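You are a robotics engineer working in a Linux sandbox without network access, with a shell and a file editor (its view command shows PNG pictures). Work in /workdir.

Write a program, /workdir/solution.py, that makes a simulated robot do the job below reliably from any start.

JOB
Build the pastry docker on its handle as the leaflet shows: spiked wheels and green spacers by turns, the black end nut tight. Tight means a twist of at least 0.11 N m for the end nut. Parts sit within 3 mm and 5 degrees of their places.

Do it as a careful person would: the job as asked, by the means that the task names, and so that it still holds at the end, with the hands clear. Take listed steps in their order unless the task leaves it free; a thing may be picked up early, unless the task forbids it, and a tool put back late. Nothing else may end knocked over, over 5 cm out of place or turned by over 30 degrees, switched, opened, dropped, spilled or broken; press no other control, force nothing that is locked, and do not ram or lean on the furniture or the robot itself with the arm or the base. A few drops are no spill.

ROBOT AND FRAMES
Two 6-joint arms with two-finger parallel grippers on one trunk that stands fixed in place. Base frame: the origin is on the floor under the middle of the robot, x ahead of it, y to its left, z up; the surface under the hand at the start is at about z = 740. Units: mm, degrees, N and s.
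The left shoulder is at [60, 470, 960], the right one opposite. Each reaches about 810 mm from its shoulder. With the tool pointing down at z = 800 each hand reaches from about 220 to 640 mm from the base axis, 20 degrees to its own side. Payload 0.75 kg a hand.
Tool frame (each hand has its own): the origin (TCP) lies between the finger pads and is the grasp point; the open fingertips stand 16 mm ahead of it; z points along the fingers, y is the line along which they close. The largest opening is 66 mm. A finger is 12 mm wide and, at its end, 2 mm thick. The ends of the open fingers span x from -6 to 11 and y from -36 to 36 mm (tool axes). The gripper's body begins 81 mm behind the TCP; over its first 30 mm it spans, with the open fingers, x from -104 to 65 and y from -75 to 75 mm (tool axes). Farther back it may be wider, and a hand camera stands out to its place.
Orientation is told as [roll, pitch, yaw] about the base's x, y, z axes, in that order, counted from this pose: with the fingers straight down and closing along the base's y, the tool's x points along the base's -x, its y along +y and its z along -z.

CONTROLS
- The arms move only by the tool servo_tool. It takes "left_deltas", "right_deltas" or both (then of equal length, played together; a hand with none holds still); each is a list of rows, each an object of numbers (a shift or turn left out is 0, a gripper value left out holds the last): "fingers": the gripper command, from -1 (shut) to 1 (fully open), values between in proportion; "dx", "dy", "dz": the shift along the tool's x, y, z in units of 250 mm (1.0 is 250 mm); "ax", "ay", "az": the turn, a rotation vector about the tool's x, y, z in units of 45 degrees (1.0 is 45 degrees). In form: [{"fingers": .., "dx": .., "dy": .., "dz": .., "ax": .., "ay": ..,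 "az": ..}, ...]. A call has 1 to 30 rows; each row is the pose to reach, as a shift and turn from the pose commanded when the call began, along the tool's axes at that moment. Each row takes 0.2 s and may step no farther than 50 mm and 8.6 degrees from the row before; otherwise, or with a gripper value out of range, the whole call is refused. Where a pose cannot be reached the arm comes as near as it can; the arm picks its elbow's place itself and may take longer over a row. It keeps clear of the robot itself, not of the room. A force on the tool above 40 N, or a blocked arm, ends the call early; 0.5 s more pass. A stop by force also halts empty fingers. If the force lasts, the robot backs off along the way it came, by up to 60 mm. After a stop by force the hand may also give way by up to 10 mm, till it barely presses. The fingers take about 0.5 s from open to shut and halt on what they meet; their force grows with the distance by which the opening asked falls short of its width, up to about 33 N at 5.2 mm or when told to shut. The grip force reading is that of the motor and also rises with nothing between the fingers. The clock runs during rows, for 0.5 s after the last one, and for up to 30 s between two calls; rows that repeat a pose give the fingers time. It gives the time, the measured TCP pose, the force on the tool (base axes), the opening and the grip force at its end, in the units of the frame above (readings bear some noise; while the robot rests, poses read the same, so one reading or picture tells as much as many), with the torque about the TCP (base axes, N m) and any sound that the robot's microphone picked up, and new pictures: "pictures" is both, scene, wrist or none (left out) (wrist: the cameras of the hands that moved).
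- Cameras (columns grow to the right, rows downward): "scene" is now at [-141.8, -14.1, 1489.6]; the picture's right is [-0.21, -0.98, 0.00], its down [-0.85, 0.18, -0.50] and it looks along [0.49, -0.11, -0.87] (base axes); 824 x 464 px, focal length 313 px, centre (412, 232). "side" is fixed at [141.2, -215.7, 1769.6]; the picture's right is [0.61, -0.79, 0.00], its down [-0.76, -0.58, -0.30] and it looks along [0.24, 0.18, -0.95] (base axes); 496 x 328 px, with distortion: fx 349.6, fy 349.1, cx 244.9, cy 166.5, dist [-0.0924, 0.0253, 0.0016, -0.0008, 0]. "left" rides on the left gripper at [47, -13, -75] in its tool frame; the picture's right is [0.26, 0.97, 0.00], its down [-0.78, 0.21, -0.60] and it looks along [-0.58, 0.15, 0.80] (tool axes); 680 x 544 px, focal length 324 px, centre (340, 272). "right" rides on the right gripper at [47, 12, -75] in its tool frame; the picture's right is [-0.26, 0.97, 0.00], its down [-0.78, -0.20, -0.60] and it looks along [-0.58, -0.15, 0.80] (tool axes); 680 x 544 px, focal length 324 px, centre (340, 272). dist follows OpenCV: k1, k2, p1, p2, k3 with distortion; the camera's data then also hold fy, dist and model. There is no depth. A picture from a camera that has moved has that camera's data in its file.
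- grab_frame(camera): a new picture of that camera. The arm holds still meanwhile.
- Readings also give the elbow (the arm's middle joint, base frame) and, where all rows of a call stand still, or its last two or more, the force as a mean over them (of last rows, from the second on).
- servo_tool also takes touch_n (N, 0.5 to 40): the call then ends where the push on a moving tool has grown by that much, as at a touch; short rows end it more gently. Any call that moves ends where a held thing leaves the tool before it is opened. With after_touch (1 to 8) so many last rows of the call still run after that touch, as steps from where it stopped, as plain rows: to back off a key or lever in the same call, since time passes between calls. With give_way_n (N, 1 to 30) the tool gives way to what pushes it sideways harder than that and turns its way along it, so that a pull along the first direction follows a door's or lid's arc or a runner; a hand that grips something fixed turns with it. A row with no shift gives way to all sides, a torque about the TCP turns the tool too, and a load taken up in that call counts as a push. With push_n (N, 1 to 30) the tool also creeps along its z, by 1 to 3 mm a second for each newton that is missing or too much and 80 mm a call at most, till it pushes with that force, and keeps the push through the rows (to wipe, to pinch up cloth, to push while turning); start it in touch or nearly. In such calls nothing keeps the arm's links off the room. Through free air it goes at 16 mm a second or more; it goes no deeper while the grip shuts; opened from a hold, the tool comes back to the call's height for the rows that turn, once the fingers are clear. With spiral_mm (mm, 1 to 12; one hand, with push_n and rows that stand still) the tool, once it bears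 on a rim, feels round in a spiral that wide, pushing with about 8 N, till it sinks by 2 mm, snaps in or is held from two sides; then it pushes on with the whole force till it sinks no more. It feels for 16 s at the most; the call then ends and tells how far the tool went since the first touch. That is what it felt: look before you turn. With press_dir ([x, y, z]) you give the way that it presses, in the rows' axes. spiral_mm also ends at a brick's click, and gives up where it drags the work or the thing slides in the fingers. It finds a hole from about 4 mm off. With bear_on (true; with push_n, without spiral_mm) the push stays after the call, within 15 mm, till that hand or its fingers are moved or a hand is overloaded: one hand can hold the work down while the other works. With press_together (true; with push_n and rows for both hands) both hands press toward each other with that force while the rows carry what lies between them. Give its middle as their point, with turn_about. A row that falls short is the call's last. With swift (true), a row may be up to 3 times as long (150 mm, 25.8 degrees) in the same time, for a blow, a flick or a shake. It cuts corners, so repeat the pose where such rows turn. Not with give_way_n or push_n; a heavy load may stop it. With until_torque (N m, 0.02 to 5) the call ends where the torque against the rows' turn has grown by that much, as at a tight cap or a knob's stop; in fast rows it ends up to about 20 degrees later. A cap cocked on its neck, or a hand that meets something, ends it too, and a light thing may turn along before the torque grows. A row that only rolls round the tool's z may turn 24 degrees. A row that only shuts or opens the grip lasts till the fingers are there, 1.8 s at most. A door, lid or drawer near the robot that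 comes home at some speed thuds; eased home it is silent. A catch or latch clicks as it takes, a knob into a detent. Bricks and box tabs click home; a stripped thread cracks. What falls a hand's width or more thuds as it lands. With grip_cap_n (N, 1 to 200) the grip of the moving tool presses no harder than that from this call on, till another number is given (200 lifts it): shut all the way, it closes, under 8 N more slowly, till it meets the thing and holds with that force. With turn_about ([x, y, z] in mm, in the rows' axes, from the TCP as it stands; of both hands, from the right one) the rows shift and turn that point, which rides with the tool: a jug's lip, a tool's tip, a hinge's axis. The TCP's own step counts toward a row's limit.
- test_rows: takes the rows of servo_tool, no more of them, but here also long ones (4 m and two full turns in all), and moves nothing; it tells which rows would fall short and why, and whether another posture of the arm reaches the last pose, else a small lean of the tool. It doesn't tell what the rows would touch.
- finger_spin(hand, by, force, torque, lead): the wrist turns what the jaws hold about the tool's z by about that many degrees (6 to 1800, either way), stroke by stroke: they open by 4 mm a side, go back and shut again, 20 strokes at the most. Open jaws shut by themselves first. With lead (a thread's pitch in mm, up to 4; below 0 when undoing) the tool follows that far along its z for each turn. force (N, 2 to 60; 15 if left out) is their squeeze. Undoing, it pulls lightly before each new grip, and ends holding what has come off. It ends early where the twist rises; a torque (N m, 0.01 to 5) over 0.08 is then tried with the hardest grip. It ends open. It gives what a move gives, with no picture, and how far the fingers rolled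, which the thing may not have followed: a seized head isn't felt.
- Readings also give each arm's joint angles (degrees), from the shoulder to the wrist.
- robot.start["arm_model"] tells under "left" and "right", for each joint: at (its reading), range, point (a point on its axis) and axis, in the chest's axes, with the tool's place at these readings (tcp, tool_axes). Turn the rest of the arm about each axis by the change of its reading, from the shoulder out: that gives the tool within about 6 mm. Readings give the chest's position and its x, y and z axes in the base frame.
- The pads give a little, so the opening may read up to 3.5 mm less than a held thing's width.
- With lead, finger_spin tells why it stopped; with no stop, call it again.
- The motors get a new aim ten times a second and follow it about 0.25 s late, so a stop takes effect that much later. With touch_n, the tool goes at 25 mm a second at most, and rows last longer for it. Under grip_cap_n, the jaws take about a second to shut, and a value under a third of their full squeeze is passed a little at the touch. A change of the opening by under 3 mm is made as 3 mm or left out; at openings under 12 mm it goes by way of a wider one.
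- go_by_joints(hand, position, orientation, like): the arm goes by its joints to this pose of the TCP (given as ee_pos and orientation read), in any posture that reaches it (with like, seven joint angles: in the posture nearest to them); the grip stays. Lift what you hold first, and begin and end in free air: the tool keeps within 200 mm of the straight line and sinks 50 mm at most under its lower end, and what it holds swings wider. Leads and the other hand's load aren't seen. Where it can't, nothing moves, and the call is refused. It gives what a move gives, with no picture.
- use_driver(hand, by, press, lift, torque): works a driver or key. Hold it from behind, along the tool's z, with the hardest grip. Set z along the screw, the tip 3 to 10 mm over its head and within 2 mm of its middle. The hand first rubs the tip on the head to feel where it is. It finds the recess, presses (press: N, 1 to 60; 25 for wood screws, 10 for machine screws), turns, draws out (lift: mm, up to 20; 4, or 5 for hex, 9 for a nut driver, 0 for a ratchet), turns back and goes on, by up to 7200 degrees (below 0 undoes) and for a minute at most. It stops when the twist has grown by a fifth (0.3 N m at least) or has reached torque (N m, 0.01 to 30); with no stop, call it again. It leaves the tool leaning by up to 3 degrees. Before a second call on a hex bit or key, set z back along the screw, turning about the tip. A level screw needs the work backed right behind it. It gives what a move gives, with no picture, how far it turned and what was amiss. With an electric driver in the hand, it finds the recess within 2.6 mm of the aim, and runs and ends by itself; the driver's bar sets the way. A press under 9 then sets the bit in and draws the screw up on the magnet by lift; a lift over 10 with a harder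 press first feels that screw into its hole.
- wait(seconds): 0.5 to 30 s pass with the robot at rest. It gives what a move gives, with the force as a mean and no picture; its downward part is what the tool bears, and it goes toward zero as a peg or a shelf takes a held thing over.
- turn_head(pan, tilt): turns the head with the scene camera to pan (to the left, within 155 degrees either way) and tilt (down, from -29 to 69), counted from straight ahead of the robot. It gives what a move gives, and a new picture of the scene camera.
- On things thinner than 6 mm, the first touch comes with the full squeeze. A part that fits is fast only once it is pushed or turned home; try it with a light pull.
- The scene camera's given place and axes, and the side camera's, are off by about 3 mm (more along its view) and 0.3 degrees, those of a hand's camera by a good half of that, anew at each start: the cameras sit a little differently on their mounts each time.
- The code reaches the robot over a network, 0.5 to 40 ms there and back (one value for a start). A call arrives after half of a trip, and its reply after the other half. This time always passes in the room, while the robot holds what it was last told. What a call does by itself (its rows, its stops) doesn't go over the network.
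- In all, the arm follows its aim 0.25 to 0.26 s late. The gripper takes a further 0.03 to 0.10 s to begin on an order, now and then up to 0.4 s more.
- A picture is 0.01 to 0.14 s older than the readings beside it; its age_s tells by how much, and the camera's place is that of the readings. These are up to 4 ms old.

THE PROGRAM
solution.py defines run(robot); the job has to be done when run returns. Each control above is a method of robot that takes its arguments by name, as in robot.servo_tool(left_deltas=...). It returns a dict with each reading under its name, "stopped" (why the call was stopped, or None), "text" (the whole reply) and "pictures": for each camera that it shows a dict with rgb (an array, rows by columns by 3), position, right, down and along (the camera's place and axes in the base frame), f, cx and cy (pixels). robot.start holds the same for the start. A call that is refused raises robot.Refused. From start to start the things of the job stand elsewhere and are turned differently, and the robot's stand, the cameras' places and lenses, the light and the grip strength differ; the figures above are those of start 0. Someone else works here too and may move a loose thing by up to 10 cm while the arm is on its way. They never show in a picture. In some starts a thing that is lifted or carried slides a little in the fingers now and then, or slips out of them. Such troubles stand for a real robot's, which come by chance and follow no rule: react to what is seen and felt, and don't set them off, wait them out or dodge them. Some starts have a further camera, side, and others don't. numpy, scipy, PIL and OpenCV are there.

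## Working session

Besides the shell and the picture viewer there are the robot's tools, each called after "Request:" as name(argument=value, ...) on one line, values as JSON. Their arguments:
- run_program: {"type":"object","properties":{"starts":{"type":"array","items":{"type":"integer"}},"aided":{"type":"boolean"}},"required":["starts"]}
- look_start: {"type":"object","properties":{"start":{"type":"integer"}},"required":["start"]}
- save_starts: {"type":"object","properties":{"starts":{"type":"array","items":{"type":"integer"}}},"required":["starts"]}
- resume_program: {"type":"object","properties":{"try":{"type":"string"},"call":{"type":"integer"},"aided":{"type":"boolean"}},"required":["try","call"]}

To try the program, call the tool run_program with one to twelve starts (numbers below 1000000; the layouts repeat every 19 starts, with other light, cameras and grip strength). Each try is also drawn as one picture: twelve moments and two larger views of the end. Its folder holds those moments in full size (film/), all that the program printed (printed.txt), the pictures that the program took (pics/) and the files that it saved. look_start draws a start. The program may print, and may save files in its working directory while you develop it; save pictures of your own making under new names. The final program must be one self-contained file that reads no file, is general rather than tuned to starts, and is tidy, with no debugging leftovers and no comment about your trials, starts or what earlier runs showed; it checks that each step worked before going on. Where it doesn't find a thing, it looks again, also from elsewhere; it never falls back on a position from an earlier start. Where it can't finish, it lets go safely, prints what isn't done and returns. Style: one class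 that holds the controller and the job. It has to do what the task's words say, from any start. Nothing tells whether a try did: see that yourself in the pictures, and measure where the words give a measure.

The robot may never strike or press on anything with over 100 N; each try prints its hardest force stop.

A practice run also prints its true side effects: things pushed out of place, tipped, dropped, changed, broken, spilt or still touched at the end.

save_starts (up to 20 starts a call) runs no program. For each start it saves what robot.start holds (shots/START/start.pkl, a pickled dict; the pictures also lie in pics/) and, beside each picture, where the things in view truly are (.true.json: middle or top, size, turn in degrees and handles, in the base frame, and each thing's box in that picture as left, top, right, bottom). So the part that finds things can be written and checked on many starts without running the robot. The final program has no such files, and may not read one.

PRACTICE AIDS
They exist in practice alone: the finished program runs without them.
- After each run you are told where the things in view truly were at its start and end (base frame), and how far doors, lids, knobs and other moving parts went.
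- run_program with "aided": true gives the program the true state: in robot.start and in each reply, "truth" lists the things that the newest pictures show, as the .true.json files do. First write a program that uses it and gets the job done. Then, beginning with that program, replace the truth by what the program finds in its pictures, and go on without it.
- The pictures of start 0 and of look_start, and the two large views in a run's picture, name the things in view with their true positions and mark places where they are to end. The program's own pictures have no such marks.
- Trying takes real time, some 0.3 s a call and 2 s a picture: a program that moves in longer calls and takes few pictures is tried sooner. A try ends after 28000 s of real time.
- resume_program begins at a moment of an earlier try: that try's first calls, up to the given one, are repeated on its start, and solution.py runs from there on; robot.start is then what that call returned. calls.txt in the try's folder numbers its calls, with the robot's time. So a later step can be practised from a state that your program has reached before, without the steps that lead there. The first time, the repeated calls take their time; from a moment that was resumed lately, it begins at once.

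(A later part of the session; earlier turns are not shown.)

```bash
cd /workdir && ls && cat mk.sh && wc -l src/* && cat src/10_head.py src/20_kin.py
```

```text
dev
mk.sh
pics
runs
shots
solution.py
src
start0
truth.py
#!/bin/sh
# mk.sh dev|final [extra file]
cd /workdir
cat src/[0-9]*.py > dev/core.py
if [ "$1" = final ]; then cp dev/core.py solution.py; else cat dev/core.py dev/wrap.py $2 > solution.py; fi
python3 -c "import ast;ast.parse(open('solution.py').read())" && wc -l solution.py
  153 src/10_head.py
  180 src/20_kin.py
  450 src/30_vision.py
  105 src/40_plan.py
  275 src/50_job.py
 1163 total
"""Builds the pastry docker: five wheels and four spacers by turns, then the end nut.

The hand cameras find the parts and the cradle by their outlines. Every picture also corrects an
estimate of how far the joints truly are from their readings, so all poses in the job are true
poses in one map. Lengths are in mm, angles in degrees, poses are 4 x 4 matrices.
"""
from types import SimpleNamespace as Record

import cv2
import numpy as np
from scipy import ndimage


# ---------------------------------------------------------------- geometry

def rotation(vector):
    return cv2.Rodrigues(np.radians(np.asarray(vector, float)))[0]


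def rotation_vector(matrix):
    return np.degrees(cv2.Rodrigues(np.ascontiguousarray(matrix[:3, :3]))[0].ravel())


def pose(place=(0, 0, 0), axes=np.eye(3)):
    result = np.eye(4)
    result[:3, :3], result[:3, 3] = axes, place
    return result


def inverse(frame):
    return pose(-frame[:3, :3].T @ frame[:3, 3], frame[:3, :3].T)


def carry(frame, points):
    return np.asarray(points, float) @ frame[:3, :3].T + frame[:3, 3]


def nudged(frame, shift=(0, 0, 0), turn=(0, 0, 0)):
    """The pose shifted and turned about its own origin, both along the outer axes."""
    return pose(frame[:3, 3] + shift, rotation(turn) @ frame[:3, :3])


def difference(frame, other):
    """The shift and turn that take the other pose to this one."""
    return np.r_[frame[:3, 3] - other[:3, 3], rotation_vector(frame[:3, :3] @ other[:3, :3].T)]


def tool_axes(yaw, pitch=0.0, roll=0.0):
    return (rotation((0, 0, yaw)) @ rotation((0, pitch, 0)) @ rotation((roll, 0, 0))
            @ np.diag([-1.0, 1.0, -1.0]))


def heading(vector):
    return np.degrees(np.arctan2(vector[1], vector[0]))


def lathe(profile, sides=32):
    """Corners of a body of revolution about z, from (radius, height) pairs."""
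    angle = np.arange(sides) * 2 * np.pi / sides
    return np.vstack([np.c_[r * np.cos(angle), r * np.sin(angle), np.full(sides, z)] for r, z in profile])


def box(xs, ys, zs):
    return np.array([(x, y, z) for x in xs for y in ys for z in zs], float)


def lying(points):
    """A body of revolution about z laid along x."""
    return points[:, [2, 0, 1]]


def gap_to_box(points, corners):
    outside = np.maximum(corners.min(axis=0) - points, points - corners.max(axis=0))
    return np.linalg.norm(np.maximum(outside, 0), axis=1).min()


# ---------------------------------------------------------------- the robot and the kit

TABLE = 740.0
HANDS = ("right", "left")
JOINTS = [0, 1, 3, 4, 5, 6]                 # the joints that move, among the seven that are read
# How far friction leaves each joint behind its command, turning back and forth, and per 100 mm of reach.
FRICTION = np.array([[-0.04, -1.6, -0.2, -0.28, -0.4, 0.0], [0.15, 0.59, 0.54, -0.08, 0.05, 0.22]])
FRICTION_BY_REACH = np.array([[0, -0.52, 0.2, 0, 0, 0], [0, -0.18, 0.14, 0, 0, 0]])
FULL_OPENING = 66.0
FINGERTIP = 16.0
TRAVEL_HEIGHT = 915.0                       # the fingertips pass over the axle
HOVER = 60.0                                # how far over a grasp the hand first looks
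SURVEY = {"left": [(290, 190, 990, -10, 20), (400, 130, 950, -20, 0), (310, 60, 960, -25, 12)],
          "right": [(290, -340, 990, 0, 22), (420, -290, 960, 10, 0), (300, -150, 980, 0, 20)]}
SECOND_SURVEY = {"left": [(250, 120, 900, 10, 8), (440, 230, 920, 15, 0), (430, 30, 930, -35, 5)],
                 "right": [(260, -220, 900, 20, 8), (300, -420, 930, -25, 0), (450, -200, 930, 25, 0)]}
STROKE = 162.0                              # how far the wrist turns the nut, to either side
DECK = box((-300, 178), (-700, 700), (0, 833))
HAND = np.vstack([box(np.linspace(-28, 28, 4), np.linspace(-75, 75, 11), (-81, -112)),     # rail
                  box((38, 52, 65), (-25, 0, 25), (-63, -88)),                             # camera
                  box((-104, -88, -72, -56), (-22, -7, 7, 22), (-96, -140)),               # housing
                  lathe([(35, -140), (35, -180), (35, -225)], 8)])                         # wrist

# Outlines are unions of convex bodies. A part's origin is the middle of its underside.
SPIKE = lying(lathe([(2.9, 18.4), (1.0, 26.9)], 12)) + (0, 0, 5)
KINDS = {
    "wheel": Record(radius=27.0, height=10.0, shade="bright", support=0.5, tilt_floor=0.7, opening=66.0, seat=4.3, play=1.8,
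                    bodies=[lathe([(18.5, 0), (18.9, 0.4), (18.9, 9.6), (18.5, 10)], 48)]
                    + [SPIKE @ rotation((0, 0, 30 * k)).T for k in range(12)]),
    "spacer": Record(radius=9.5, height=10.0, shade="green", support=0.72, tilt_floor=4.0, opening=36.0, seat=4.3, play=1.8,
                     bodies=[lathe([(9.1, 0), (9.5, 0.4), (9.5, 9.6), (9.1, 10)])]),
    "nut": Record(radius=12.5, height=16.0, shade="dark", support=0.72, tilt_floor=6.0, opening=42.0, seat=0.5, play=0.9,
                  bodies=[lathe([(12.25, 0), (12.25, 8.5), (11.8, 12.3), (7, 15.3), (1, 16)])]),
}
ORDER = ["wheel", "spacer"] * 4 + ["wheel", "nut"]
TWIST = 0.11                                # N m: the nut is tight from here on

# The cradle's origin is on the table under the axle; its x runs along the handle.
COLLAR, SHOULDER, NUT_SEAT, AXLE_TIP = 34.0, 125.0, 126.0, 133.0
LOWEST_RELEASE = 41.0                       # lower than this, the fingers would meet the cradle
LEAFLET_FOOT, LEAFLET_LEAN = 215.0, 0.36    # the leaflet stands at least this far behind the axle
CRADLE = [box((-26, 191.3), (-32, 32), (0, 10)), box((96.5, 187), (-24.1, 24.1), (10, 80.8))]
HANDLE = [lying(lathe([(12, 72), (12, 177)], 16)) + (0, 0, 77), lying(lathe([(4, 43), (4, 75)], 8)) + (0, 0, 77),
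          lathe([(4, 20), (4, 80)], 8) + (47, 0, 0), lathe([(4, 20), (4, AXLE_TIP)], 12)]


def drum(name):
    """The cylinder that a part just fits into."""
    return lathe([(KINDS[name].radius, 0), (KINDS[name].radius, KINDS[name].height)])


def finger_bodies(opening):
    """The two finger blades, then the two finger roots, in the tool frame."""
    blade = np.array([(9.4, -0.3, 16), (-0.4, -0.3, 16), (9.4, 1.6, 16), (-0.4, 1.6, 16), (19.5, 4.9, -38),
                      (19.5, 27.7, -38), (-27, 7.1, -58), (-27, 25, -58)])
    root = box((-27, 24), (5.5, 30), (-43, -66))
    return [(body + (0, opening / 2, 0)) * (1, side, 1) for body in (blade, root) for side in (-1, 1)]


class Setback(Exception):
    """A step of the job did not work."""


class DockerBuilder:
    """The controller of both arms and the job that they do."""

    def __init__(self, robot):
        self.robot = robot
        self.arms = {hand: self.make_arm(hand) for hand in HANDS}
        self.note(robot.start)
        # The map: joint errors of both arms, the cradle's x, y and yaw, then x and y of each part.
        self.state, self.covariance = np.zeros(15), np.zeros((15, 15))
        self.cradle_found, self.state_at_axle, self.tip = False, None, np.zeros(3)
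        self.parts, self.stack = [], []
        for arm in self.arms.values():
            arm.command = arm.motors
            self.start_estimate(arm)

    # ------------------------------------------------------------ kinematics

    def make_arm(self, hand):
        start = self.robot.start
        model = start["arm_model"][hand]
        chest = pose(start["chest position"], np.array(start["chest axes"]).T)
        axes = np.array(model["axis"])[JOINTS] @ chest[:3, :3].T
        left, _, right = np.linalg.svd(np.array(model["tool_axes"]).T)
        arm = Record(hand=hand, side=1 if hand == "left" else -1, zero=np.array(model["at"])[JOINTS],
                     limits=np.array(model["range"])[JOINTS], points=carry(chest, model["point"])[JOINTS],
                     axes=axes / np.linalg.norm(axes, axis=1)[:, None], home=chest @ pose(model["tcp"], left @ right),
                     errors=slice(6 * HANDS.index(hand), 6 * HANDS.index(hand) + 6),
                     trim=np.zeros(6), held=None, fingers=1.0)
        arm.shoulder = arm.points[1]
        arm.wrist = carry(inverse(arm.home), arm.points[4])
        arm.given_mount = inverse(self.read_pose(start, hand)) @ self.camera_pose(start["pictures"][hand])
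        arm.mount = arm.given_mount
        return arm

    @staticmethod
    def read_pose(reply, hand):
        roll, pitch, yaw = reply[hand + "_orientation"]
        return pose(reply[hand + "_ee_pos"], tool_axes(yaw, pitch, roll))

    @staticmethod
    def camera_pose(picture):
        left, _, right = np.linalg.svd(np.array([picture["right"], picture["down"], picture["along"]]).T)
        return pose(picture["position"], left @ right)

    @staticmethod
    def forward(arm, joints, about=None):
        """The tool's pose and, per degree of each joint, the motion of a point that rides on it."""
        frame, axes, points = np.eye(4), np.zeros((6, 3)), np.zeros((6, 3))
        for k, angle in enumerate(joints - arm.zero):
            axes[k], points[k] = frame[:3, :3] @ arm.axes[k], carry(frame, arm.points[k])
            turn = rotation(arm.axes[k] * angle)
            frame = frame @ pose(arm.points[k] - turn @ arm.points[k], turn)
        tool = frame @ arm.home
        lever = (tool[:3, 3] if about is None else about) - points
        return tool, np.vstack([np.radians(np.cross(axes, lever)).T, axes.T])

    def solve(self, arm, goal, seed):
        """The joint angles near the seed that give a pose, or None."""
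        joints = np.array(seed, float)
        for _ in range(40):
            tool, jacobian = self.forward(arm, joints)
            miss = difference(goal, tool)
            if np.abs(miss).max() < 0.01:
                return joints
            step = np.linalg.solve(jacobian.T @ jacobian + 1e-5 * np.eye(6), jacobian.T @ miss)
            joints += step / max(1.0, np.abs(step[:5]).max() / 15, abs(step[5]) / 45)
            joints[2] = max(joints[2], 14.0)
        return None

    def motors_for(self, arm, goal):
        """The motor angles that put the tool at a true pose, or None where that is out of easy reach."""
        wrist = carry(goal, arm.wrist) - arm.shoulder
        if not 170 < np.linalg.norm(wrist) < 591:
            return None
        swing = -arm.side * heading(wrist)
        joints = self.solve(arm, goal, (swing, 30, 70, 0, 80, swing + arm.side * heading(-goal[:3, 0])))
        if joints is None:
            return None
        joints[5] = (joints[5] + 180) % 360 - 180
        motors = joints - self.state[arm.errors]
        inside = (motors > arm.limits[:, 0] + 4) & (motors < arm.limits[:, 1] - 4)
        return motors if inside.all() and abs(motors[3]) < 80 and motors[4] > 20 else None

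    def tool(self, arm, motors=None):
        """The tool's true pose."""
        return self.forward(arm, (arm.motors if motors is None else motors) + self.state[arm.errors])[0]

    # ------------------------------------------------------------ motion

    def note(self, reply):
        self.reply = reply
        for hand, arm in self.arms.items():
            rough = np.array(reply[hand + "_joint angles"], float)[JOINTS]
            exact = self.solve(arm, self.read_pose(reply, hand), rough)
            arm.motors = rough if exact is None else exact
            arm.opening, arm.squeeze = reply[hand + "_opening"], reply[hand + "_grasp_force"]
            arm.force = np.array(reply[hand + "_wrist_force"], float)
            arm.twist = reply[hand + "_wrist_torque"][2]
        return reply

    def lead(self, arm, motors, way):
        """By how much the command has to be ahead of each joint to move it one way (1, -1) or leave it (0)."""
        reach = np.linalg.norm((carry(self.forward(arm, motors)[0], arm.wrist) - arm.shoulder)[:2])
        back, forth = FRICTION + FRICTION_BY_REACH * (reach - 450) / 100
        return (forth + back + way * (forth - back)) / 2 + arm.trim

    def play(self, arm, rows, command, **options):
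        """Plays rows that end at a command. Tells whether a stop that was asked for ended them."""
        rows = [dict(row, fingers=float(arm.fingers)) for row in rows]
        stopped = self.note(self.robot.servo_tool(**{arm.hand + "_deltas": rows}, **options))["stopped"]
        arm.command = arm.motors if stopped else command
        if arm.held and arm.opening < 2 * KINDS[arm.held.kind].radius - 9:
            name, arm.held = arm.held.kind, None
            raise Setback(f"the {name} slipped out of the {arm.hand} hand")
        if stopped and not options:
            raise Setback(f"the {arm.hand} arm was stopped")
        return bool(stopped)

    def send(self, arm, commands):
        """Commands a list of motor angles, one row each where a row may be that long."""
        steps, last = [], arm.command
        for command in commands:
            gap = difference(self.forward(arm, command)[0], self.forward(arm, last)[0])
            count = int(max(np.linalg.norm(gap[:3]) / 46, np.linalg.norm(gap[3:]) / 8.1)) + 1
            steps += list(np.linspace(last, command, count + 1)[1:])
            last = command
        for first in range(0, len(steps), 30):
            origin, rows = inverse(self.forward(arm, arm.command)[0]), []
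            for command in steps[first:first + 30]:
                step = origin @ self.forward(arm, command)[0]
                numbers = np.r_[step[:3, 3] / 250, rotation_vector(step) / 45]
                rows.append(dict(zip(("dx", "dy", "dz", "ax", "ay", "az"), numbers.tolist())))
            self.play(arm, rows, command)

    def follow(self, arm, path, settle=0):
        """Drives the motors through a list of angles, leading every joint by its friction."""
        reached, way, commands = arm.motors, np.zeros(6), []
        for goal in path:
            turning = np.abs(goal - reached) > 0.05
            way, reached = np.where(turning, np.sign(goal - reached), way), np.where(turning, goal, reached)
            commands.append(reached + self.lead(arm, reached, way))
        self.send(arm, commands + commands[-1:] * settle)
        arm.trim = np.clip(arm.trim + 0.4 * np.clip(reached - arm.motors, -0.6, 0.6), -1, 1)

    def line(self, arm, motors, goal, pace):
        """Motor angles along a straight line to a true pose, a pace apart."""
        start, errors = self.tool(arm, motors), self.state[arm.errors]
        gap = difference(goal, start)
        count = int(max(np.linalg.norm(gap[:3]) / pace, np.linalg.norm(gap[3:]) / 6)) + 1
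        path = []
        for k in range(1, count + 1):
            joints = self.solve(arm, nudged(start, gap[:3] * k / count, gap[3:] * k / count), motors + errors)
            if joints is None:
                raise Setback(f"the {arm.hand} arm cannot reach that far")
            motors = joints - errors
            path.append(motors)
        return path

    def sweep(self, arm, motors, goal, pace):
        """Motor angles along an even turn of all joints, a pace apart."""
        gap = difference(self.tool(arm, goal), self.tool(arm, motors))
        turn = max(np.linalg.norm(gap[3:]), np.abs(goal - motors).max())
        count = int(max(np.linalg.norm(gap[:3]) / pace, turn / 7)) + 1
        return [motors + (goal - motors) * k / count for k in range(1, count + 1)]

    def slide(self, arm, goal, pace=15.0, settle=0):
        self.follow(arm, self.line(arm, arm.motors, goal, pace), settle)

    def place_exactly(self, arm, goal, within, tries=6):
        """Corrects the tool until it is within (sideways, vertical) mm of the goal."""
        for attempt in range(tries + 1):
            miss = difference(goal, self.tool(arm))
            if np.hypot(*miss[:2]) < within[0] and abs(miss[2]) < within[1] and np.abs(miss[3:]).max() < 1.2:
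                return True
            if attempt < tries:
                self.slide(arm, goal, 10.0)
        return False

    def dip(self, arm, depth):
        """The motor angles that lower the tool by the shoulder alone, which keeps it truest sideways."""
        jacobian = self.forward(arm, arm.motors + self.state[arm.errors])[1]
        return arm.motors - np.eye(6)[1] * depth / jacobian[2, 1]

    def roll(self, arm, angle, pace, **options):
        """Turns the tool about its own z until the last joint is at an angle."""
        turn = angle - arm.command[5]
        count = min(int(abs(turn) / pace) + 1, 30)
        goal = self.forward(arm, arm.command)[0] @ pose(axes=rotation((0, 0, turn)))
        command = self.solve(arm, goal, np.r_[arm.command[:5], angle])
        return self.play(arm, [{"az": turn * k / count / 45} for k in range(1, count + 1)], command, **options)

    def set_fingers(self, arm, opening):
        arm.fingers = 2 * opening / FULL_OPENING - 1
        self.play(arm, [{}], arm.command)
```

```bash
cd /workdir && cat src/30_vision.py
```

```text
    # ------------------------------------------------------------ outlines in a picture

    def make_view(self, arm, picture):
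        rgb = np.asarray(picture["rgb"], np.float32)
        motors = self.solve(arm, self.camera_pose(picture) @ inverse(arm.given_mount), arm.motors)
        grey = rgb.mean(axis=2)
        view = Record(rgb=rgb, focal=picture["f"], centre=np.array([picture["cx"], picture["cy"]]),
                      motors=arm.motors if motors is None else motors,
                      shades={"bright": grey, "dark": -grey, "not_blue": -rgb[..., 2], "any": rgb,
                              "green": rgb[..., 1] - 1.25 * rgb[..., 0] + 120})
        self.aim_view(arm, view)
        return view

    def aim_view(self, arm, view):
        view.tool = self.tool(arm, view.motors)
        view.camera = view.tool @ arm.mount

    @staticmethod
    def project(view, points):
        local = (points - view.camera[:3, 3]) @ view.camera[:3, :3]
        depth = np.maximum(local[..., 2], 1.0)
        return view.centre + view.focal * local[..., :2] / depth[..., None], depth

    def cover(self, view, bodies, margin=0):
        """The mask of the pixels that convex bodies hide."""
        mask = np.zeros(view.rgb.shape[:2], np.uint8)
        for body in bodies:
            pixels, depth = self.project(view, body)
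            if (depth > 1).sum() > 2:
                hull = cv2.convexHull(np.round((pixels[depth > 1] - 0.5) * 16).astype(np.int32))
                cv2.fillConvexPoly(mask, hull, 1, shift=4)
        if margin:
            mask = cv2.dilate(mask, cv2.getStructuringElement(cv2.MORPH_ELLIPSE, (2 * margin + 1,) * 2))
        return mask > 0

    def outline(self, view, bodies, hidden):
        """Points on the visible outer edge of convex bodies, with their pixels and outward normals."""
        points, normals = [np.zeros((0, 3))], [np.zeros((0, 2))]
        for body in bodies:
            pixels, depth = self.project(view, body)
            if depth.min() < 5:
                continue
            first = cv2.convexHull(pixels.astype(np.float32), returnPoints=False)[:, 0]
            second = np.roll(first, -1)
            side = pixels[second] - pixels[first]
            length = np.linalg.norm(side, axis=1) + 1e-9
            ends = np.cumsum(length)
            along = np.arange(0.5, ends[-1], np.clip(ends[-1] / 250, 1.5, 4))
            k = np.searchsorted(ends, along)
            share = 1 - (ends[k] - along) / length[k]
            share = share * depth[first[k]] / (share * depth[first[k]] + (1 - share) * depth[second[k]])
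            points.append(body[first[k]] + (body[second[k]] - body[first[k]]) * share[:, None])
            normals.append(side[k, ::-1] * (1, -1) / length[k, None])
        points, normals = np.vstack(points), np.vstack(normals)
        pixels = self.project(view, points)[0]
        beyond = np.floor(pixels + 2 * normals).astype(int)
        keep = ((beyond >= 5) & (beyond < np.array(hidden.shape[::-1]) - 5)).all(axis=1)
        keep[keep] = ~(hidden | self.cover(view, bodies))[beyond[keep, 1], beyond[keep, 0]]
        return points[keep], pixels[keep], normals[keep]

    @staticmethod
    def edge_strength(shade, places, normals):
        """By how much, and by what share, a shade falls along normals; of a colour, how it changes."""
        inner, outer = (cv2.remap(shade, (places - 0.5 + way * normals).astype(np.float32), None, cv2.INTER_LINEAR,
                                  borderMode=cv2.BORDER_REPLICATE) for way in (-1, 1))
        fall, level = inner - outer, np.maximum(np.abs(inner), np.abs(outer)) + 10
        if shade.ndim == 3:
            fall, level = np.sqrt(np.mean(fall ** 2, axis=2)), level.mean(axis=2)
        return fall, fall / level

    def find_edges(self, shade, pixels, normals, reach):
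        """Along each normal, where the strongest edge lies, and its contrast."""
        steps, rows = np.arange(-reach - 0.5, reach + 0.6, 0.5), np.arange(len(pixels))
        fall, contrast = self.edge_strength(shade, pixels[:, None] + normals[:, None] * steps[:, None], normals[:, None])
        best = 1 + (fall * (1 - 0.3 * (steps / steps[-1]) ** 2))[:, 1:-1].argmax(axis=1)
        before, peak, after = fall[rows, best - 1], fall[rows, best], fall[rows, best + 1]
        fine = np.clip(0.5 * (before - after) / np.minimum(before - 2 * peak + after, -1e-6), -1, 1)
        return steps[best] + 0.5 * fine, np.where(peak >= 0.9 * np.maximum(before, after), contrast[rows, best], 0)

    def edge_score(self, view, bodies, shifts, shade, hidden):
        """For each of many shifts of some bodies, the share of their outline that has an edge under it."""
        points, _, normals = self.outline(view, bodies, hidden)
        if not len(points):
            return np.zeros(len(shifts))
        places = self.project(view, points + shifts[:, None])[0]
        contrast = np.maximum(self.edge_strength(view.shades[shade], places, normals)[1], 0)
        return np.mean(contrast ** 2 / (contrast ** 2 + 0.1 ** 2), axis=1)

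    def fit(self, view, bodies, guess, shade, hidden, spread, reaches=(5, 3, 2, 2)):
        """Moves a model from a guessed pose until its outline lies on the picture's edges.

        The result holds the pose, the share of the outline that has an edge under it, and what the
        edges alone say about a further shift and turn (information and pull)."""
        frame, swell = guess, 0.0
        prior = np.diag(1 / np.r_[spread, 0.3] ** 2)
        for reach in reaches:
            points, pixels, normals = self.outline(view, [carry(frame, body) for body in bodies], hidden)
            if len(points) < 15:
                return None
            offset, contrast = self.find_edges(view.shades[shade], pixels, normals, reach)
            depth = self.project(view, points)[1]
            slope = np.c_[normals, -((pixels - view.centre) * normals).sum(axis=1) / view.focal]
            slope = slope * (view.focal / depth)[:, None] @ view.camera[:3, :3].T
            jacobian = np.c_[slope, np.radians(np.cross(points - frame[:3, 3], slope)), np.ones(len(points))]
            drift, step = np.r_[difference(frame, guess), swell], np.zeros(7)
            for scale in (reach, 0.5 * reach, 0.3 * reach):
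                miss = offset - swell - jacobian @ step
                weight = (contrast > 0.05) / (1 + (miss / scale) ** 2) ** 2 / (0.09 * max(1.0, len(points) / 40))
                information = jacobian.T @ (jacobian * weight[:, None])
                step = np.linalg.solve(information + prior, jacobian.T @ (weight * (offset - swell)) - prior @ drift)
            miss = offset - swell - jacobian @ step
            frame, swell = nudged(frame, step[:3], step[3:6]), swell + step[6]
        pull = jacobian.T @ (weight * miss)
        share = information[:6, 6] / (information[6, 6] + prior[6, 6])
        support = np.mean((np.abs(miss) < 0.7 + 0.2 * view.focal / depth) & (contrast > 0.05))
        return Record(pose=frame, count=len(points), support=support,
                      information=information[:6, :6] - np.outer(share, information[6, :6]),
                      pull=pull[:6] - share * (pull[6] - prior[6, 6] * swell))

    def calibrate_camera(self, arm, picture):
        """Finds where the camera truly sits on the hand from the outline of the open fingertips."""
        view = self.make_view(arm, picture)
        view.camera = arm.given_mount
        blades = finger_bodies(arm.opening)[:2]
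        tips = self.cover(view, [box((-16, 20), (-60, 60), (-15, 22))])
        found = self.fit(view, blades, np.eye(4), "dark", ~tips, (2, 2, 2, 0.1, 0.1, 0.1), (14, 9, 5, 3, 2, 2))
        if found and found.support > 0.6:
            arm.mount = inverse(found.pose) @ arm.given_mount
            return True
        return False

    # ------------------------------------------------------------ finding things

    def hand_cover(self, arm, view, with_part=True):
        bodies = [carry(view.tool, body) for body in finger_bodies(arm.opening)]
        if arm.held and with_part:
            bodies.append(carry(view.tool @ arm.held.grip, drum(arm.held.kind)))
        return self.cover(view, bodies, 4)

    def stack_top(self):
        return COLLAR + sum(KINDS[name].height for name in self.stack)

    def handle_bodies(self):
        """The handle and what is on its axle, in the cradle's frame."""
        bodies, height = list(HANDLE), COLLAR
        for name in self.stack:
            bodies.append(drum(name) + (0, 0, height))
            height += KINDS[name].height
        return bodies

    def cradle_cover(self, view, bodies, margin):
        return self.cover(view, [carry(self.cradle(), body) for body in bodies if self.cradle_found], margin)

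    def table_image(self, view, hidden):
        """The picture as seen from straight above, 1 mm a pixel, with a mask of what is seen well."""
        x, y = np.meshgrid(np.arange(140.0, 760), np.arange(-580.0, 400), indexing="ij")
        points = np.stack([x, y, np.full_like(x, TABLE + 6)], axis=-1)
        pixels, depth = self.project(view, points)
        pixels = (pixels - 0.5).astype(np.float32)
        rgb = cv2.remap(cv2.GaussianBlur(view.rgb, (0, 0), 0.6), pixels, None, cv2.INTER_LINEAR)
        ray = points - view.camera[:3, 3]
        steep = -ray[..., 2] / np.linalg.norm(ray, axis=-1)
        seen = (cv2.remap((~hidden).astype(np.uint8), pixels, None, cv2.INTER_NEAREST) > 0)
        seen &= (depth > 1) & (steep > 0.5) & (view.focal * steep / depth > 0.45)
        if seen.any():
            grey = rgb.mean(axis=2)
            plain = seen & (grey >= np.median(grey[seen]))
            rgb = rgb / np.maximum(np.median(rgb[plain] / (grey[plain, None] + 1), axis=0), 0.3)
        return Record(rgb=rgb.astype(np.float32), seen=seen, points=points)

    def spot_parts(self, table):
        """Rough (kind, place, yaw) of whatever looks like a wheel, a spacer or the nut."""
        x, y = np.meshgrid(np.arange(-27.0, 28), np.arange(-27.0, 28), indexing="ij")
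        radius, angle = np.hypot(x, y), np.arctan2(y, x)

        def mean(image, low, high, wave=1.0):
            ring = (radius >= low) & (radius <= high)
            return cv2.filter2D(image, -1, (ring * wave / ring.sum()).astype(np.float32))

        seen, grey = table.seen.astype(np.float32), table.rgb.mean(axis=2) + 1
        detail = (grey / cv2.GaussianBlur(grey, (0, 0), 3) - 1) * seen
        spikes = mean(detail, 20, 25.5, np.cos(12 * angle)) + 1j * mean(detail, 20, 25.5, np.sin(12 * angle))
        green = (table.rgb[..., 1] - table.rgb[..., [0, 2]].max(axis=2)) / (table.rgb[..., 1] + 15) * seen
        tint = np.ptp(table.rgb, axis=2) / (grey + 20)
        around = mean(grey * seen, 17, 21) / np.maximum(mean(seen, 17, 21), 0.1)
        scores = {
            "wheel": np.abs(spikes) / np.sqrt(np.abs(mean(detail ** 2, 20, 25.5)) + 4e-4) / 0.3,
            "spacer": (mean(green, 4, 9) - 1.5 * np.abs(mean(green, 15, 19))) / 0.09,
            "nut": (1 - mean(grey, 0, 11) / (around + 1) - mean(tint, 0, 11)) / 0.3,
        }
        spots = []
        for name, score in scores.items():
            size = KINDS[name].radius
            score = score * (mean(seen, 0, size) > (0.7 if name == "wheel" else 0.85))
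            peaks = np.argwhere((score > 1) & (score == ndimage.maximum_filter(score, 31)))
            for i, j in sorted(peaks, key=lambda peak: -score[tuple(peak)])[:10]:
                spots.append((name, table.points[i, j] - (0, 0, 6), np.degrees(np.angle(spikes[i, j])) / 12))
        return spots

    def spot_cradle(self, view, hidden):
        """The rough x, y and yaw of the brown cradle, or None."""
        red, blue = view.rgb[..., 0], view.rgb[..., 2]
        warmth = (red - blue) / (red + blue + 20)
        brown = np.clip((warmth - np.median(warmth[~hidden])) / 0.12, 0, 1).astype(np.float32)
        brown = cv2.GaussianBlur(np.where(hidden, np.float32(0.5), brown), (0, 0), 2)
        inside = np.vstack([box(range(-18, 90, 12), (-24, 24), (10,)), box(range(104, 185, 16), (-17, 17), (80,))])
        outside = np.vstack([box(range(-18, 90, 12), (-42, 42), (5,)), box((-37,), range(-24, 25, 8), (5,))])
        places = box(np.arange(200, 560, 4), np.arange(-380, 60, 4), (TABLE,))
        best = (0.6, None)
        for yaw in range(-30, 31, 3):
            score = 0
            for points, sign in ((inside, 1), (outside, -1)):
                pixels = self.project(view, places[:, None] + points @ rotation((0, 0, yaw)).T)[0]
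                score = score + sign * cv2.remap(brown, pixels.astype(np.float32), None, cv2.INTER_LINEAR,
                                                 borderValue=0.5).mean(axis=1)
            if score.max() > best[0]:
                best = (score.max(), np.r_[places[score.argmax(), :2], yaw])
        return best[1]

    # ------------------------------------------------------------ the map

    def start_estimate(self, arm):
        """Joint errors turn the hand by some degrees, but shift it by little."""
        shift = self.forward(arm, arm.motors, about=carry(self.tool(arm), (0, 0, -60)))[1][:3]
        information = np.diag(1 / np.array([1.0, 2.5, 3, 3, 3.5, 3.5]) ** 2) + shift.T @ shift / 7 ** 2
        self.covariance[arm.errors, arm.errors] = np.linalg.inv(information)
        arm.last_look = arm.motors
        arm.calibrated = self.calibrate_camera(arm, self.robot.start["pictures"][arm.hand])

    def cradle(self):
        return pose((*self.state[12:14], TABLE), rotation((0, 0, self.state[14])))

    def place_of(self, part):
        return np.r_[self.state[part.slots], TABLE]

    def loosen(self, slots, values, spread):
        """Starts the estimate of a thing's place afresh."""
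        self.state[slots] = values
        self.covariance[slots, :] = self.covariance[:, slots] = 0
        self.covariance[slots, slots] = spread ** 2

    def add_part(self, name, place, yaw=0.0):
        size = len(self.state)
        self.state, self.covariance = np.r_[self.state, 0, 0], np.pad(self.covariance, (0, 2))
        part = Record(slots=[size, size + 1], kind=name, yaw=yaw, seen=0, failures=0)
        self.loosen(part.slots, place[:2], 60.0)
        self.parts.append(part)
        return part

    def drop_part(self, part):
        self.parts = [other for other in self.parts if other is not part]

    def update_map(self, arm, view, sightings):
        """The map as corrected by fitted poses, each given as (slots, fit, least error in 6 axes).

        A sighting without slots only says that its thing lies on the table. The result also tells
        how badly each sighting disagrees with the corrected map, and where it then lies."""
        self.aim_view(arm, view)
        seen = [inverse(view.tool) @ found.pose for _, found, _ in sightings]
        prior, state = self.state.copy(), self.state.copy()
        for _ in range(4):
            information, pull, misfits, poses = np.zeros_like(self.covariance), np.zeros_like(state), [], []
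            joints = view.motors + state[arm.errors]
            for (slots, found, floor), local in zip(sightings, seen):
                measured = self.forward(arm, joints)[0] @ local
                x, y, yaw = np.r_[state[slots], np.r_[measured[:2, 3], heading(measured[:3, 0])][len(slots):]]
                miss = difference(pose((x, y, TABLE), rotation((0, 0, yaw))), measured)
                jacobian = np.zeros((6, len(state)))
                jacobian[:, arm.errors] = -self.forward(arm, joints, about=measured[:3, 3])[1]
                jacobian[[0, 1, 5][:len(slots)], slots] = 1
                floor = np.array(floor, float)
                floor[[0, 1, 5][len(slots):]] = 1e3
                soften = np.linalg.inv(np.eye(6) + found.information * np.square(floor))
                weight = soften @ found.information
                force = soften @ found.pull - weight @ miss
                information += jacobian.T @ weight @ jacobian
                pull += jacobian.T @ force
                misfits.append(force @ np.linalg.solve(weight + 1e-3 * np.eye(6), force))
                poses.append(measured)
            covariance = np.linalg.solve(np.eye(len(state)) + self.covariance @ information, self.covariance)
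            state = prior + covariance @ (pull + information @ (state - prior))
        return Record(state=state, covariance=(covariance + covariance.T) / 2, misfits=misfits, poses=poses)

    def adopt(self, arm, view, update):
        self.state, self.covariance = update.state, update.covariance
        self.aim_view(arm, view)

    def find_parts(self, arm, view, table, hidden):
        """The parts whose outlines fit the picture and that lie on one table with each other."""
        finds = []
        for name, place, yaw in self.spot_parts(table):
            kind = KINDS[name]
            distance = np.linalg.norm(place - view.camera[:3, 3])
            found = self.fit(view, kind.bodies, pose(place, rotation((0, 0, yaw))), kind.shade, hidden,
                             (0.05 * distance,) * 3 + (3, 3, 5), (2 + int(900 / distance), 3, 2, 2))
            if found and found.support > kind.support and abs(found.pose[2, 3] - TABLE) < 0.1 * distance:
                finds.append(Record(kind=name, fit=found, floor=(0.2 + distance / 700,) * 3 + (kind.tilt_floor,) * 3))
        while finds:
            level = self.update_map(arm, view, [([], find.fit, find.floor) for find in finds])
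            if max(level.misfits) < 16:
                eye = (self.forward(arm, view.motors + level.state[arm.errors])[0] @ arm.mount)[:3, 3]
                for find, frame in zip(finds, level.poses):
                    ray = frame[:3, 3] - eye
                    find.place = (eye + ray * (TABLE - eye[2]) / ray[2])[:2]
                break
            del finds[int(np.argmax(level.misfits))]
        return finds

    def match(self, finds):
        """Gives each find its part in the map, allowing for one small common shift, or a new part."""
        known, best = list(self.parts), (0.0, {})
        gaps = {(i, j): self.place_of(part)[:2] - find.place for i, find in enumerate(finds)
                for j, part in enumerate(known) if part.kind == find.kind}
        for shift in gaps.values():
            pairs = {}
            for i, j in sorted(gaps, key=lambda pair: np.linalg.norm(gaps[pair] - shift)):
                near = np.linalg.norm(gaps[i, j] - shift) < KINDS[finds[i].kind].radius + 8
                if near and i not in pairs and j not in pairs.values():
                    pairs[i] = j
            score = len(pairs) - (np.linalg.norm(shift) / 30) ** 2
            best = max(best, (score, pairs), key=lambda option: option[0])
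        for i, find in enumerate(finds):
            find.part = known[best[1][i]] if i in best[1] else self.add_part(find.kind, find.place)

    def see_parts(self, arm, view, hidden):
        """Finds the loose parts in a picture, matches them to the map and corrects it."""
        table = self.table_image(view, hidden)
        finds = self.find_parts(arm, view, table, hidden)
        self.match(finds)
        while finds:
            update = self.update_map(arm, view, [(find.part.slots, find.fit, find.floor) for find in finds])
            worst = finds[int(np.argmax(update.misfits))]
            if max(update.misfits) < 25:
                self.adopt(arm, view, update)
                for find, frame in zip(finds, update.poses):
                    find.part.yaw = heading(frame[:3, 0])
                    find.part.seen += 1
                break
            if worst.part.seen:
                worst.part.seen = 0
                self.loosen(worst.part.slots, worst.place, 60.0)
            else:
                finds = [find for find in finds if find is not worst]
                self.drop_part(worst.part)
        clear = cv2.erode(table.seen.astype(np.uint8), np.ones((61, 61), np.uint8), borderValue=0)
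        for part in self.parts:
            i, j = np.round(self.place_of(part) - table.points[0, 0])[:2].astype(int)
            in_view = 0 <= i < clear.shape[0] and 0 <= j < clear.shape[1] and clear[i, j]
            if in_view and not any(find.part is part for find in finds):
                part.seen = min(part.seen, 2) - 1
                if part.seen <= 0:
                    self.drop_part(part)
        return [find.part for find in finds]

    def see_cradle(self, arm, view, hidden):
        """Fits the cradle's outline and corrects the map by it. Tells whether that worked."""
        slots = [12, 13, 14]
        if not self.cradle_found:
            rough = self.spot_cradle(view, hidden)
            if rough is None:
                return False
            self.loosen(slots, rough, 60.0)
        hidden = hidden | self.cover(view, [carry(self.cradle(), body) for body in self.handle_bodies()], 3)
        found = self.fit(view, CRADLE, self.cradle(), "not_blue", hidden, (6, 6, 6, 1.5, 1.5, 3), (12, 8, 5, 3, 2, 2))
        if not found or found.support < 0.65 or found.count < 50:
            return False
        update = self.update_map(arm, view, [(slots, found, (0.2, 0.2, 0.3, 0.1, 0.1, 0.1))])
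        if update.misfits[0] > 40:
            return False
        self.adopt(arm, view, update)
        self.cradle_found = True
        return True

    def see_tip(self, arm, view):
        """Finds the axle's tip, which has some play, from above: an even disc inside the shaft's shoulder."""
        face, shoulder, inside = (carry(self.cradle(), lathe(profile)) for profile in (
            [(2.0, AXLE_TIP)], [(3.95, SHOULDER)], [(0.7, AXLE_TIP), (1.4, AXLE_TIP)]))
        shifts = box(np.arange(-9, 9.1, 0.2), np.arange(-9, 9.1, 0.2), (0,))
        nothing = np.zeros(view.rgb.shape[:2], bool)
        pixels = self.project(view, inside[::4] + shifts[:, None])[0] - 0.5
        grey = cv2.remap(view.shades["bright"], pixels.astype(np.float32), None, cv2.INTER_LINEAR)
        even = 1 / (1 + (grey.std(axis=1) / (grey.mean(axis=1) + 10) / 0.08) ** 2)
        disc = np.maximum(*(self.edge_score(view, [face], shifts, shade, nothing) for shade in ("bright", "dark")))
        score = even * (disc + self.edge_score(view, [shoulder], shifts, "any", nothing)) / 2
        self.tip_score = score.max(), score[np.linalg.norm(shifts - shifts[score.argmax()], axis=1) > 1.2].max()
        if score.max() > 0.35:
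            self.tip = shifts[score.argmax()]
        return score.max() > 0.35

    def see_between_fingers(self, arm, view, name, guess):
        """The pose of a part that is between the fingers, near a guessed pose, or None."""
        kind, hidden = KINDS[name], self.hand_cover(arm, view, with_part=False)
        across = np.arange(-0.6, 0.7, 0.3) if arm.held else np.arange(-4, 4.1, 0.5)
        shifts = box(np.arange(-6, 6.1, 0.3), across, (-2, 0, 2, 4)) @ view.tool[:3, :3].T
        score = self.edge_score(view, [carry(guess, body) for body in kind.bodies], shifts, "any", hidden)
        found = self.fit(view, kind.bodies, nudged(guess, shifts[score.argmax()]), "any", hidden,
                         (1.5, 1.5, 1.5, 2, 2, 3), (4, 3, 2, 2))
        self.held_score = found and found.support
        return found.pose if found and found.support > 0.6 else None

    def see_held(self, arm, view):
        """Measures how the held part sits in the fingers. Tells whether that worked."""
        seen = self.see_between_fingers(arm, view, arm.held.kind, view.tool @ arm.held.grip)
        if seen is not None:
            arm.held.grip = inverse(view.tool) @ seen
        return seen is not None

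    def sample(self, view, points):
        pixels = self.project(view, points)[0][None] - 0.5
        return cv2.remap(view.rgb, pixels.astype(np.float32), None, cv2.INTER_LINEAR)[0]

    def see_on_stack(self, arm, view, name):
        """Whether the colours round the axle show a part of a kind on top of the stack."""
        top = self.on_axle(self.stack_top() + KINDS[name].height)
        red, green, blue = self.sample(view, top + lathe([(6.8, 0), (8, 0)])).T
        greenish = np.mean(green - np.maximum(red, blue) > 0.06 * green)
        red, green, blue = self.sample(view, top + lathe([(12, 0), (16, 0)])).T
        pale = np.mean(red - blue < 0.2 * (red + blue))
        self.stack_score = greenish, pale
        return greenish > 0.35 if name == "spacer" else greenish < 0.1 and pale > 0.6

    def came_along(self, arm, before, after):
        """Whether the top wheel moved with the hand between two pictures, rather than staying behind."""
        points = self.on_axle(self.stack_top() - 3) + lathe([(r, 0) for r in np.arange(16, 29, 0.5)], 240)
        for view in (before, after):
            column, row = self.project(view, points)[0].astype(int).T
            points = points[~self.hand_cover(arm, view)[row, column]]
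        seen = self.sample(before, points).ravel()
        carried = carry(after.tool @ inverse(before.tool), points)
        along, behind = (np.corrcoef(seen, self.sample(after, places).ravel())[0, 1] for places in (carried, points))
        self.along_score = along, behind
        return along > behind

    def snap(self, arm):
        return self.make_view(arm, self.robot.grab_frame(camera=arm.hand)["pictures"][arm.hand])

    def look(self, arm):
        """Takes a picture with a hand's camera and brings the map up to date with it."""
        view = self.snap(arm)
        travel = np.abs(view.motors - arm.last_look)
        drift = np.full(len(self.state), 0.5 ** 2)
        drift[:15] = 0
        drift[arm.errors] = 0.03 ** 2 + (0.02 * np.minimum(travel, 40)) ** 2 + (0.01 * np.linalg.norm(travel[:5])) ** 2
        self.covariance += np.diag(drift)
        arm.last_look = view.motors
        hand = self.hand_cover(arm, view)
        view.parts = self.see_parts(arm, view, hand | self.cradle_cover(view, CRADLE + self.handle_bodies(), 2))
        view.shows_cradle = not arm.held and self.see_cradle(arm, view, hand)
        return view
```

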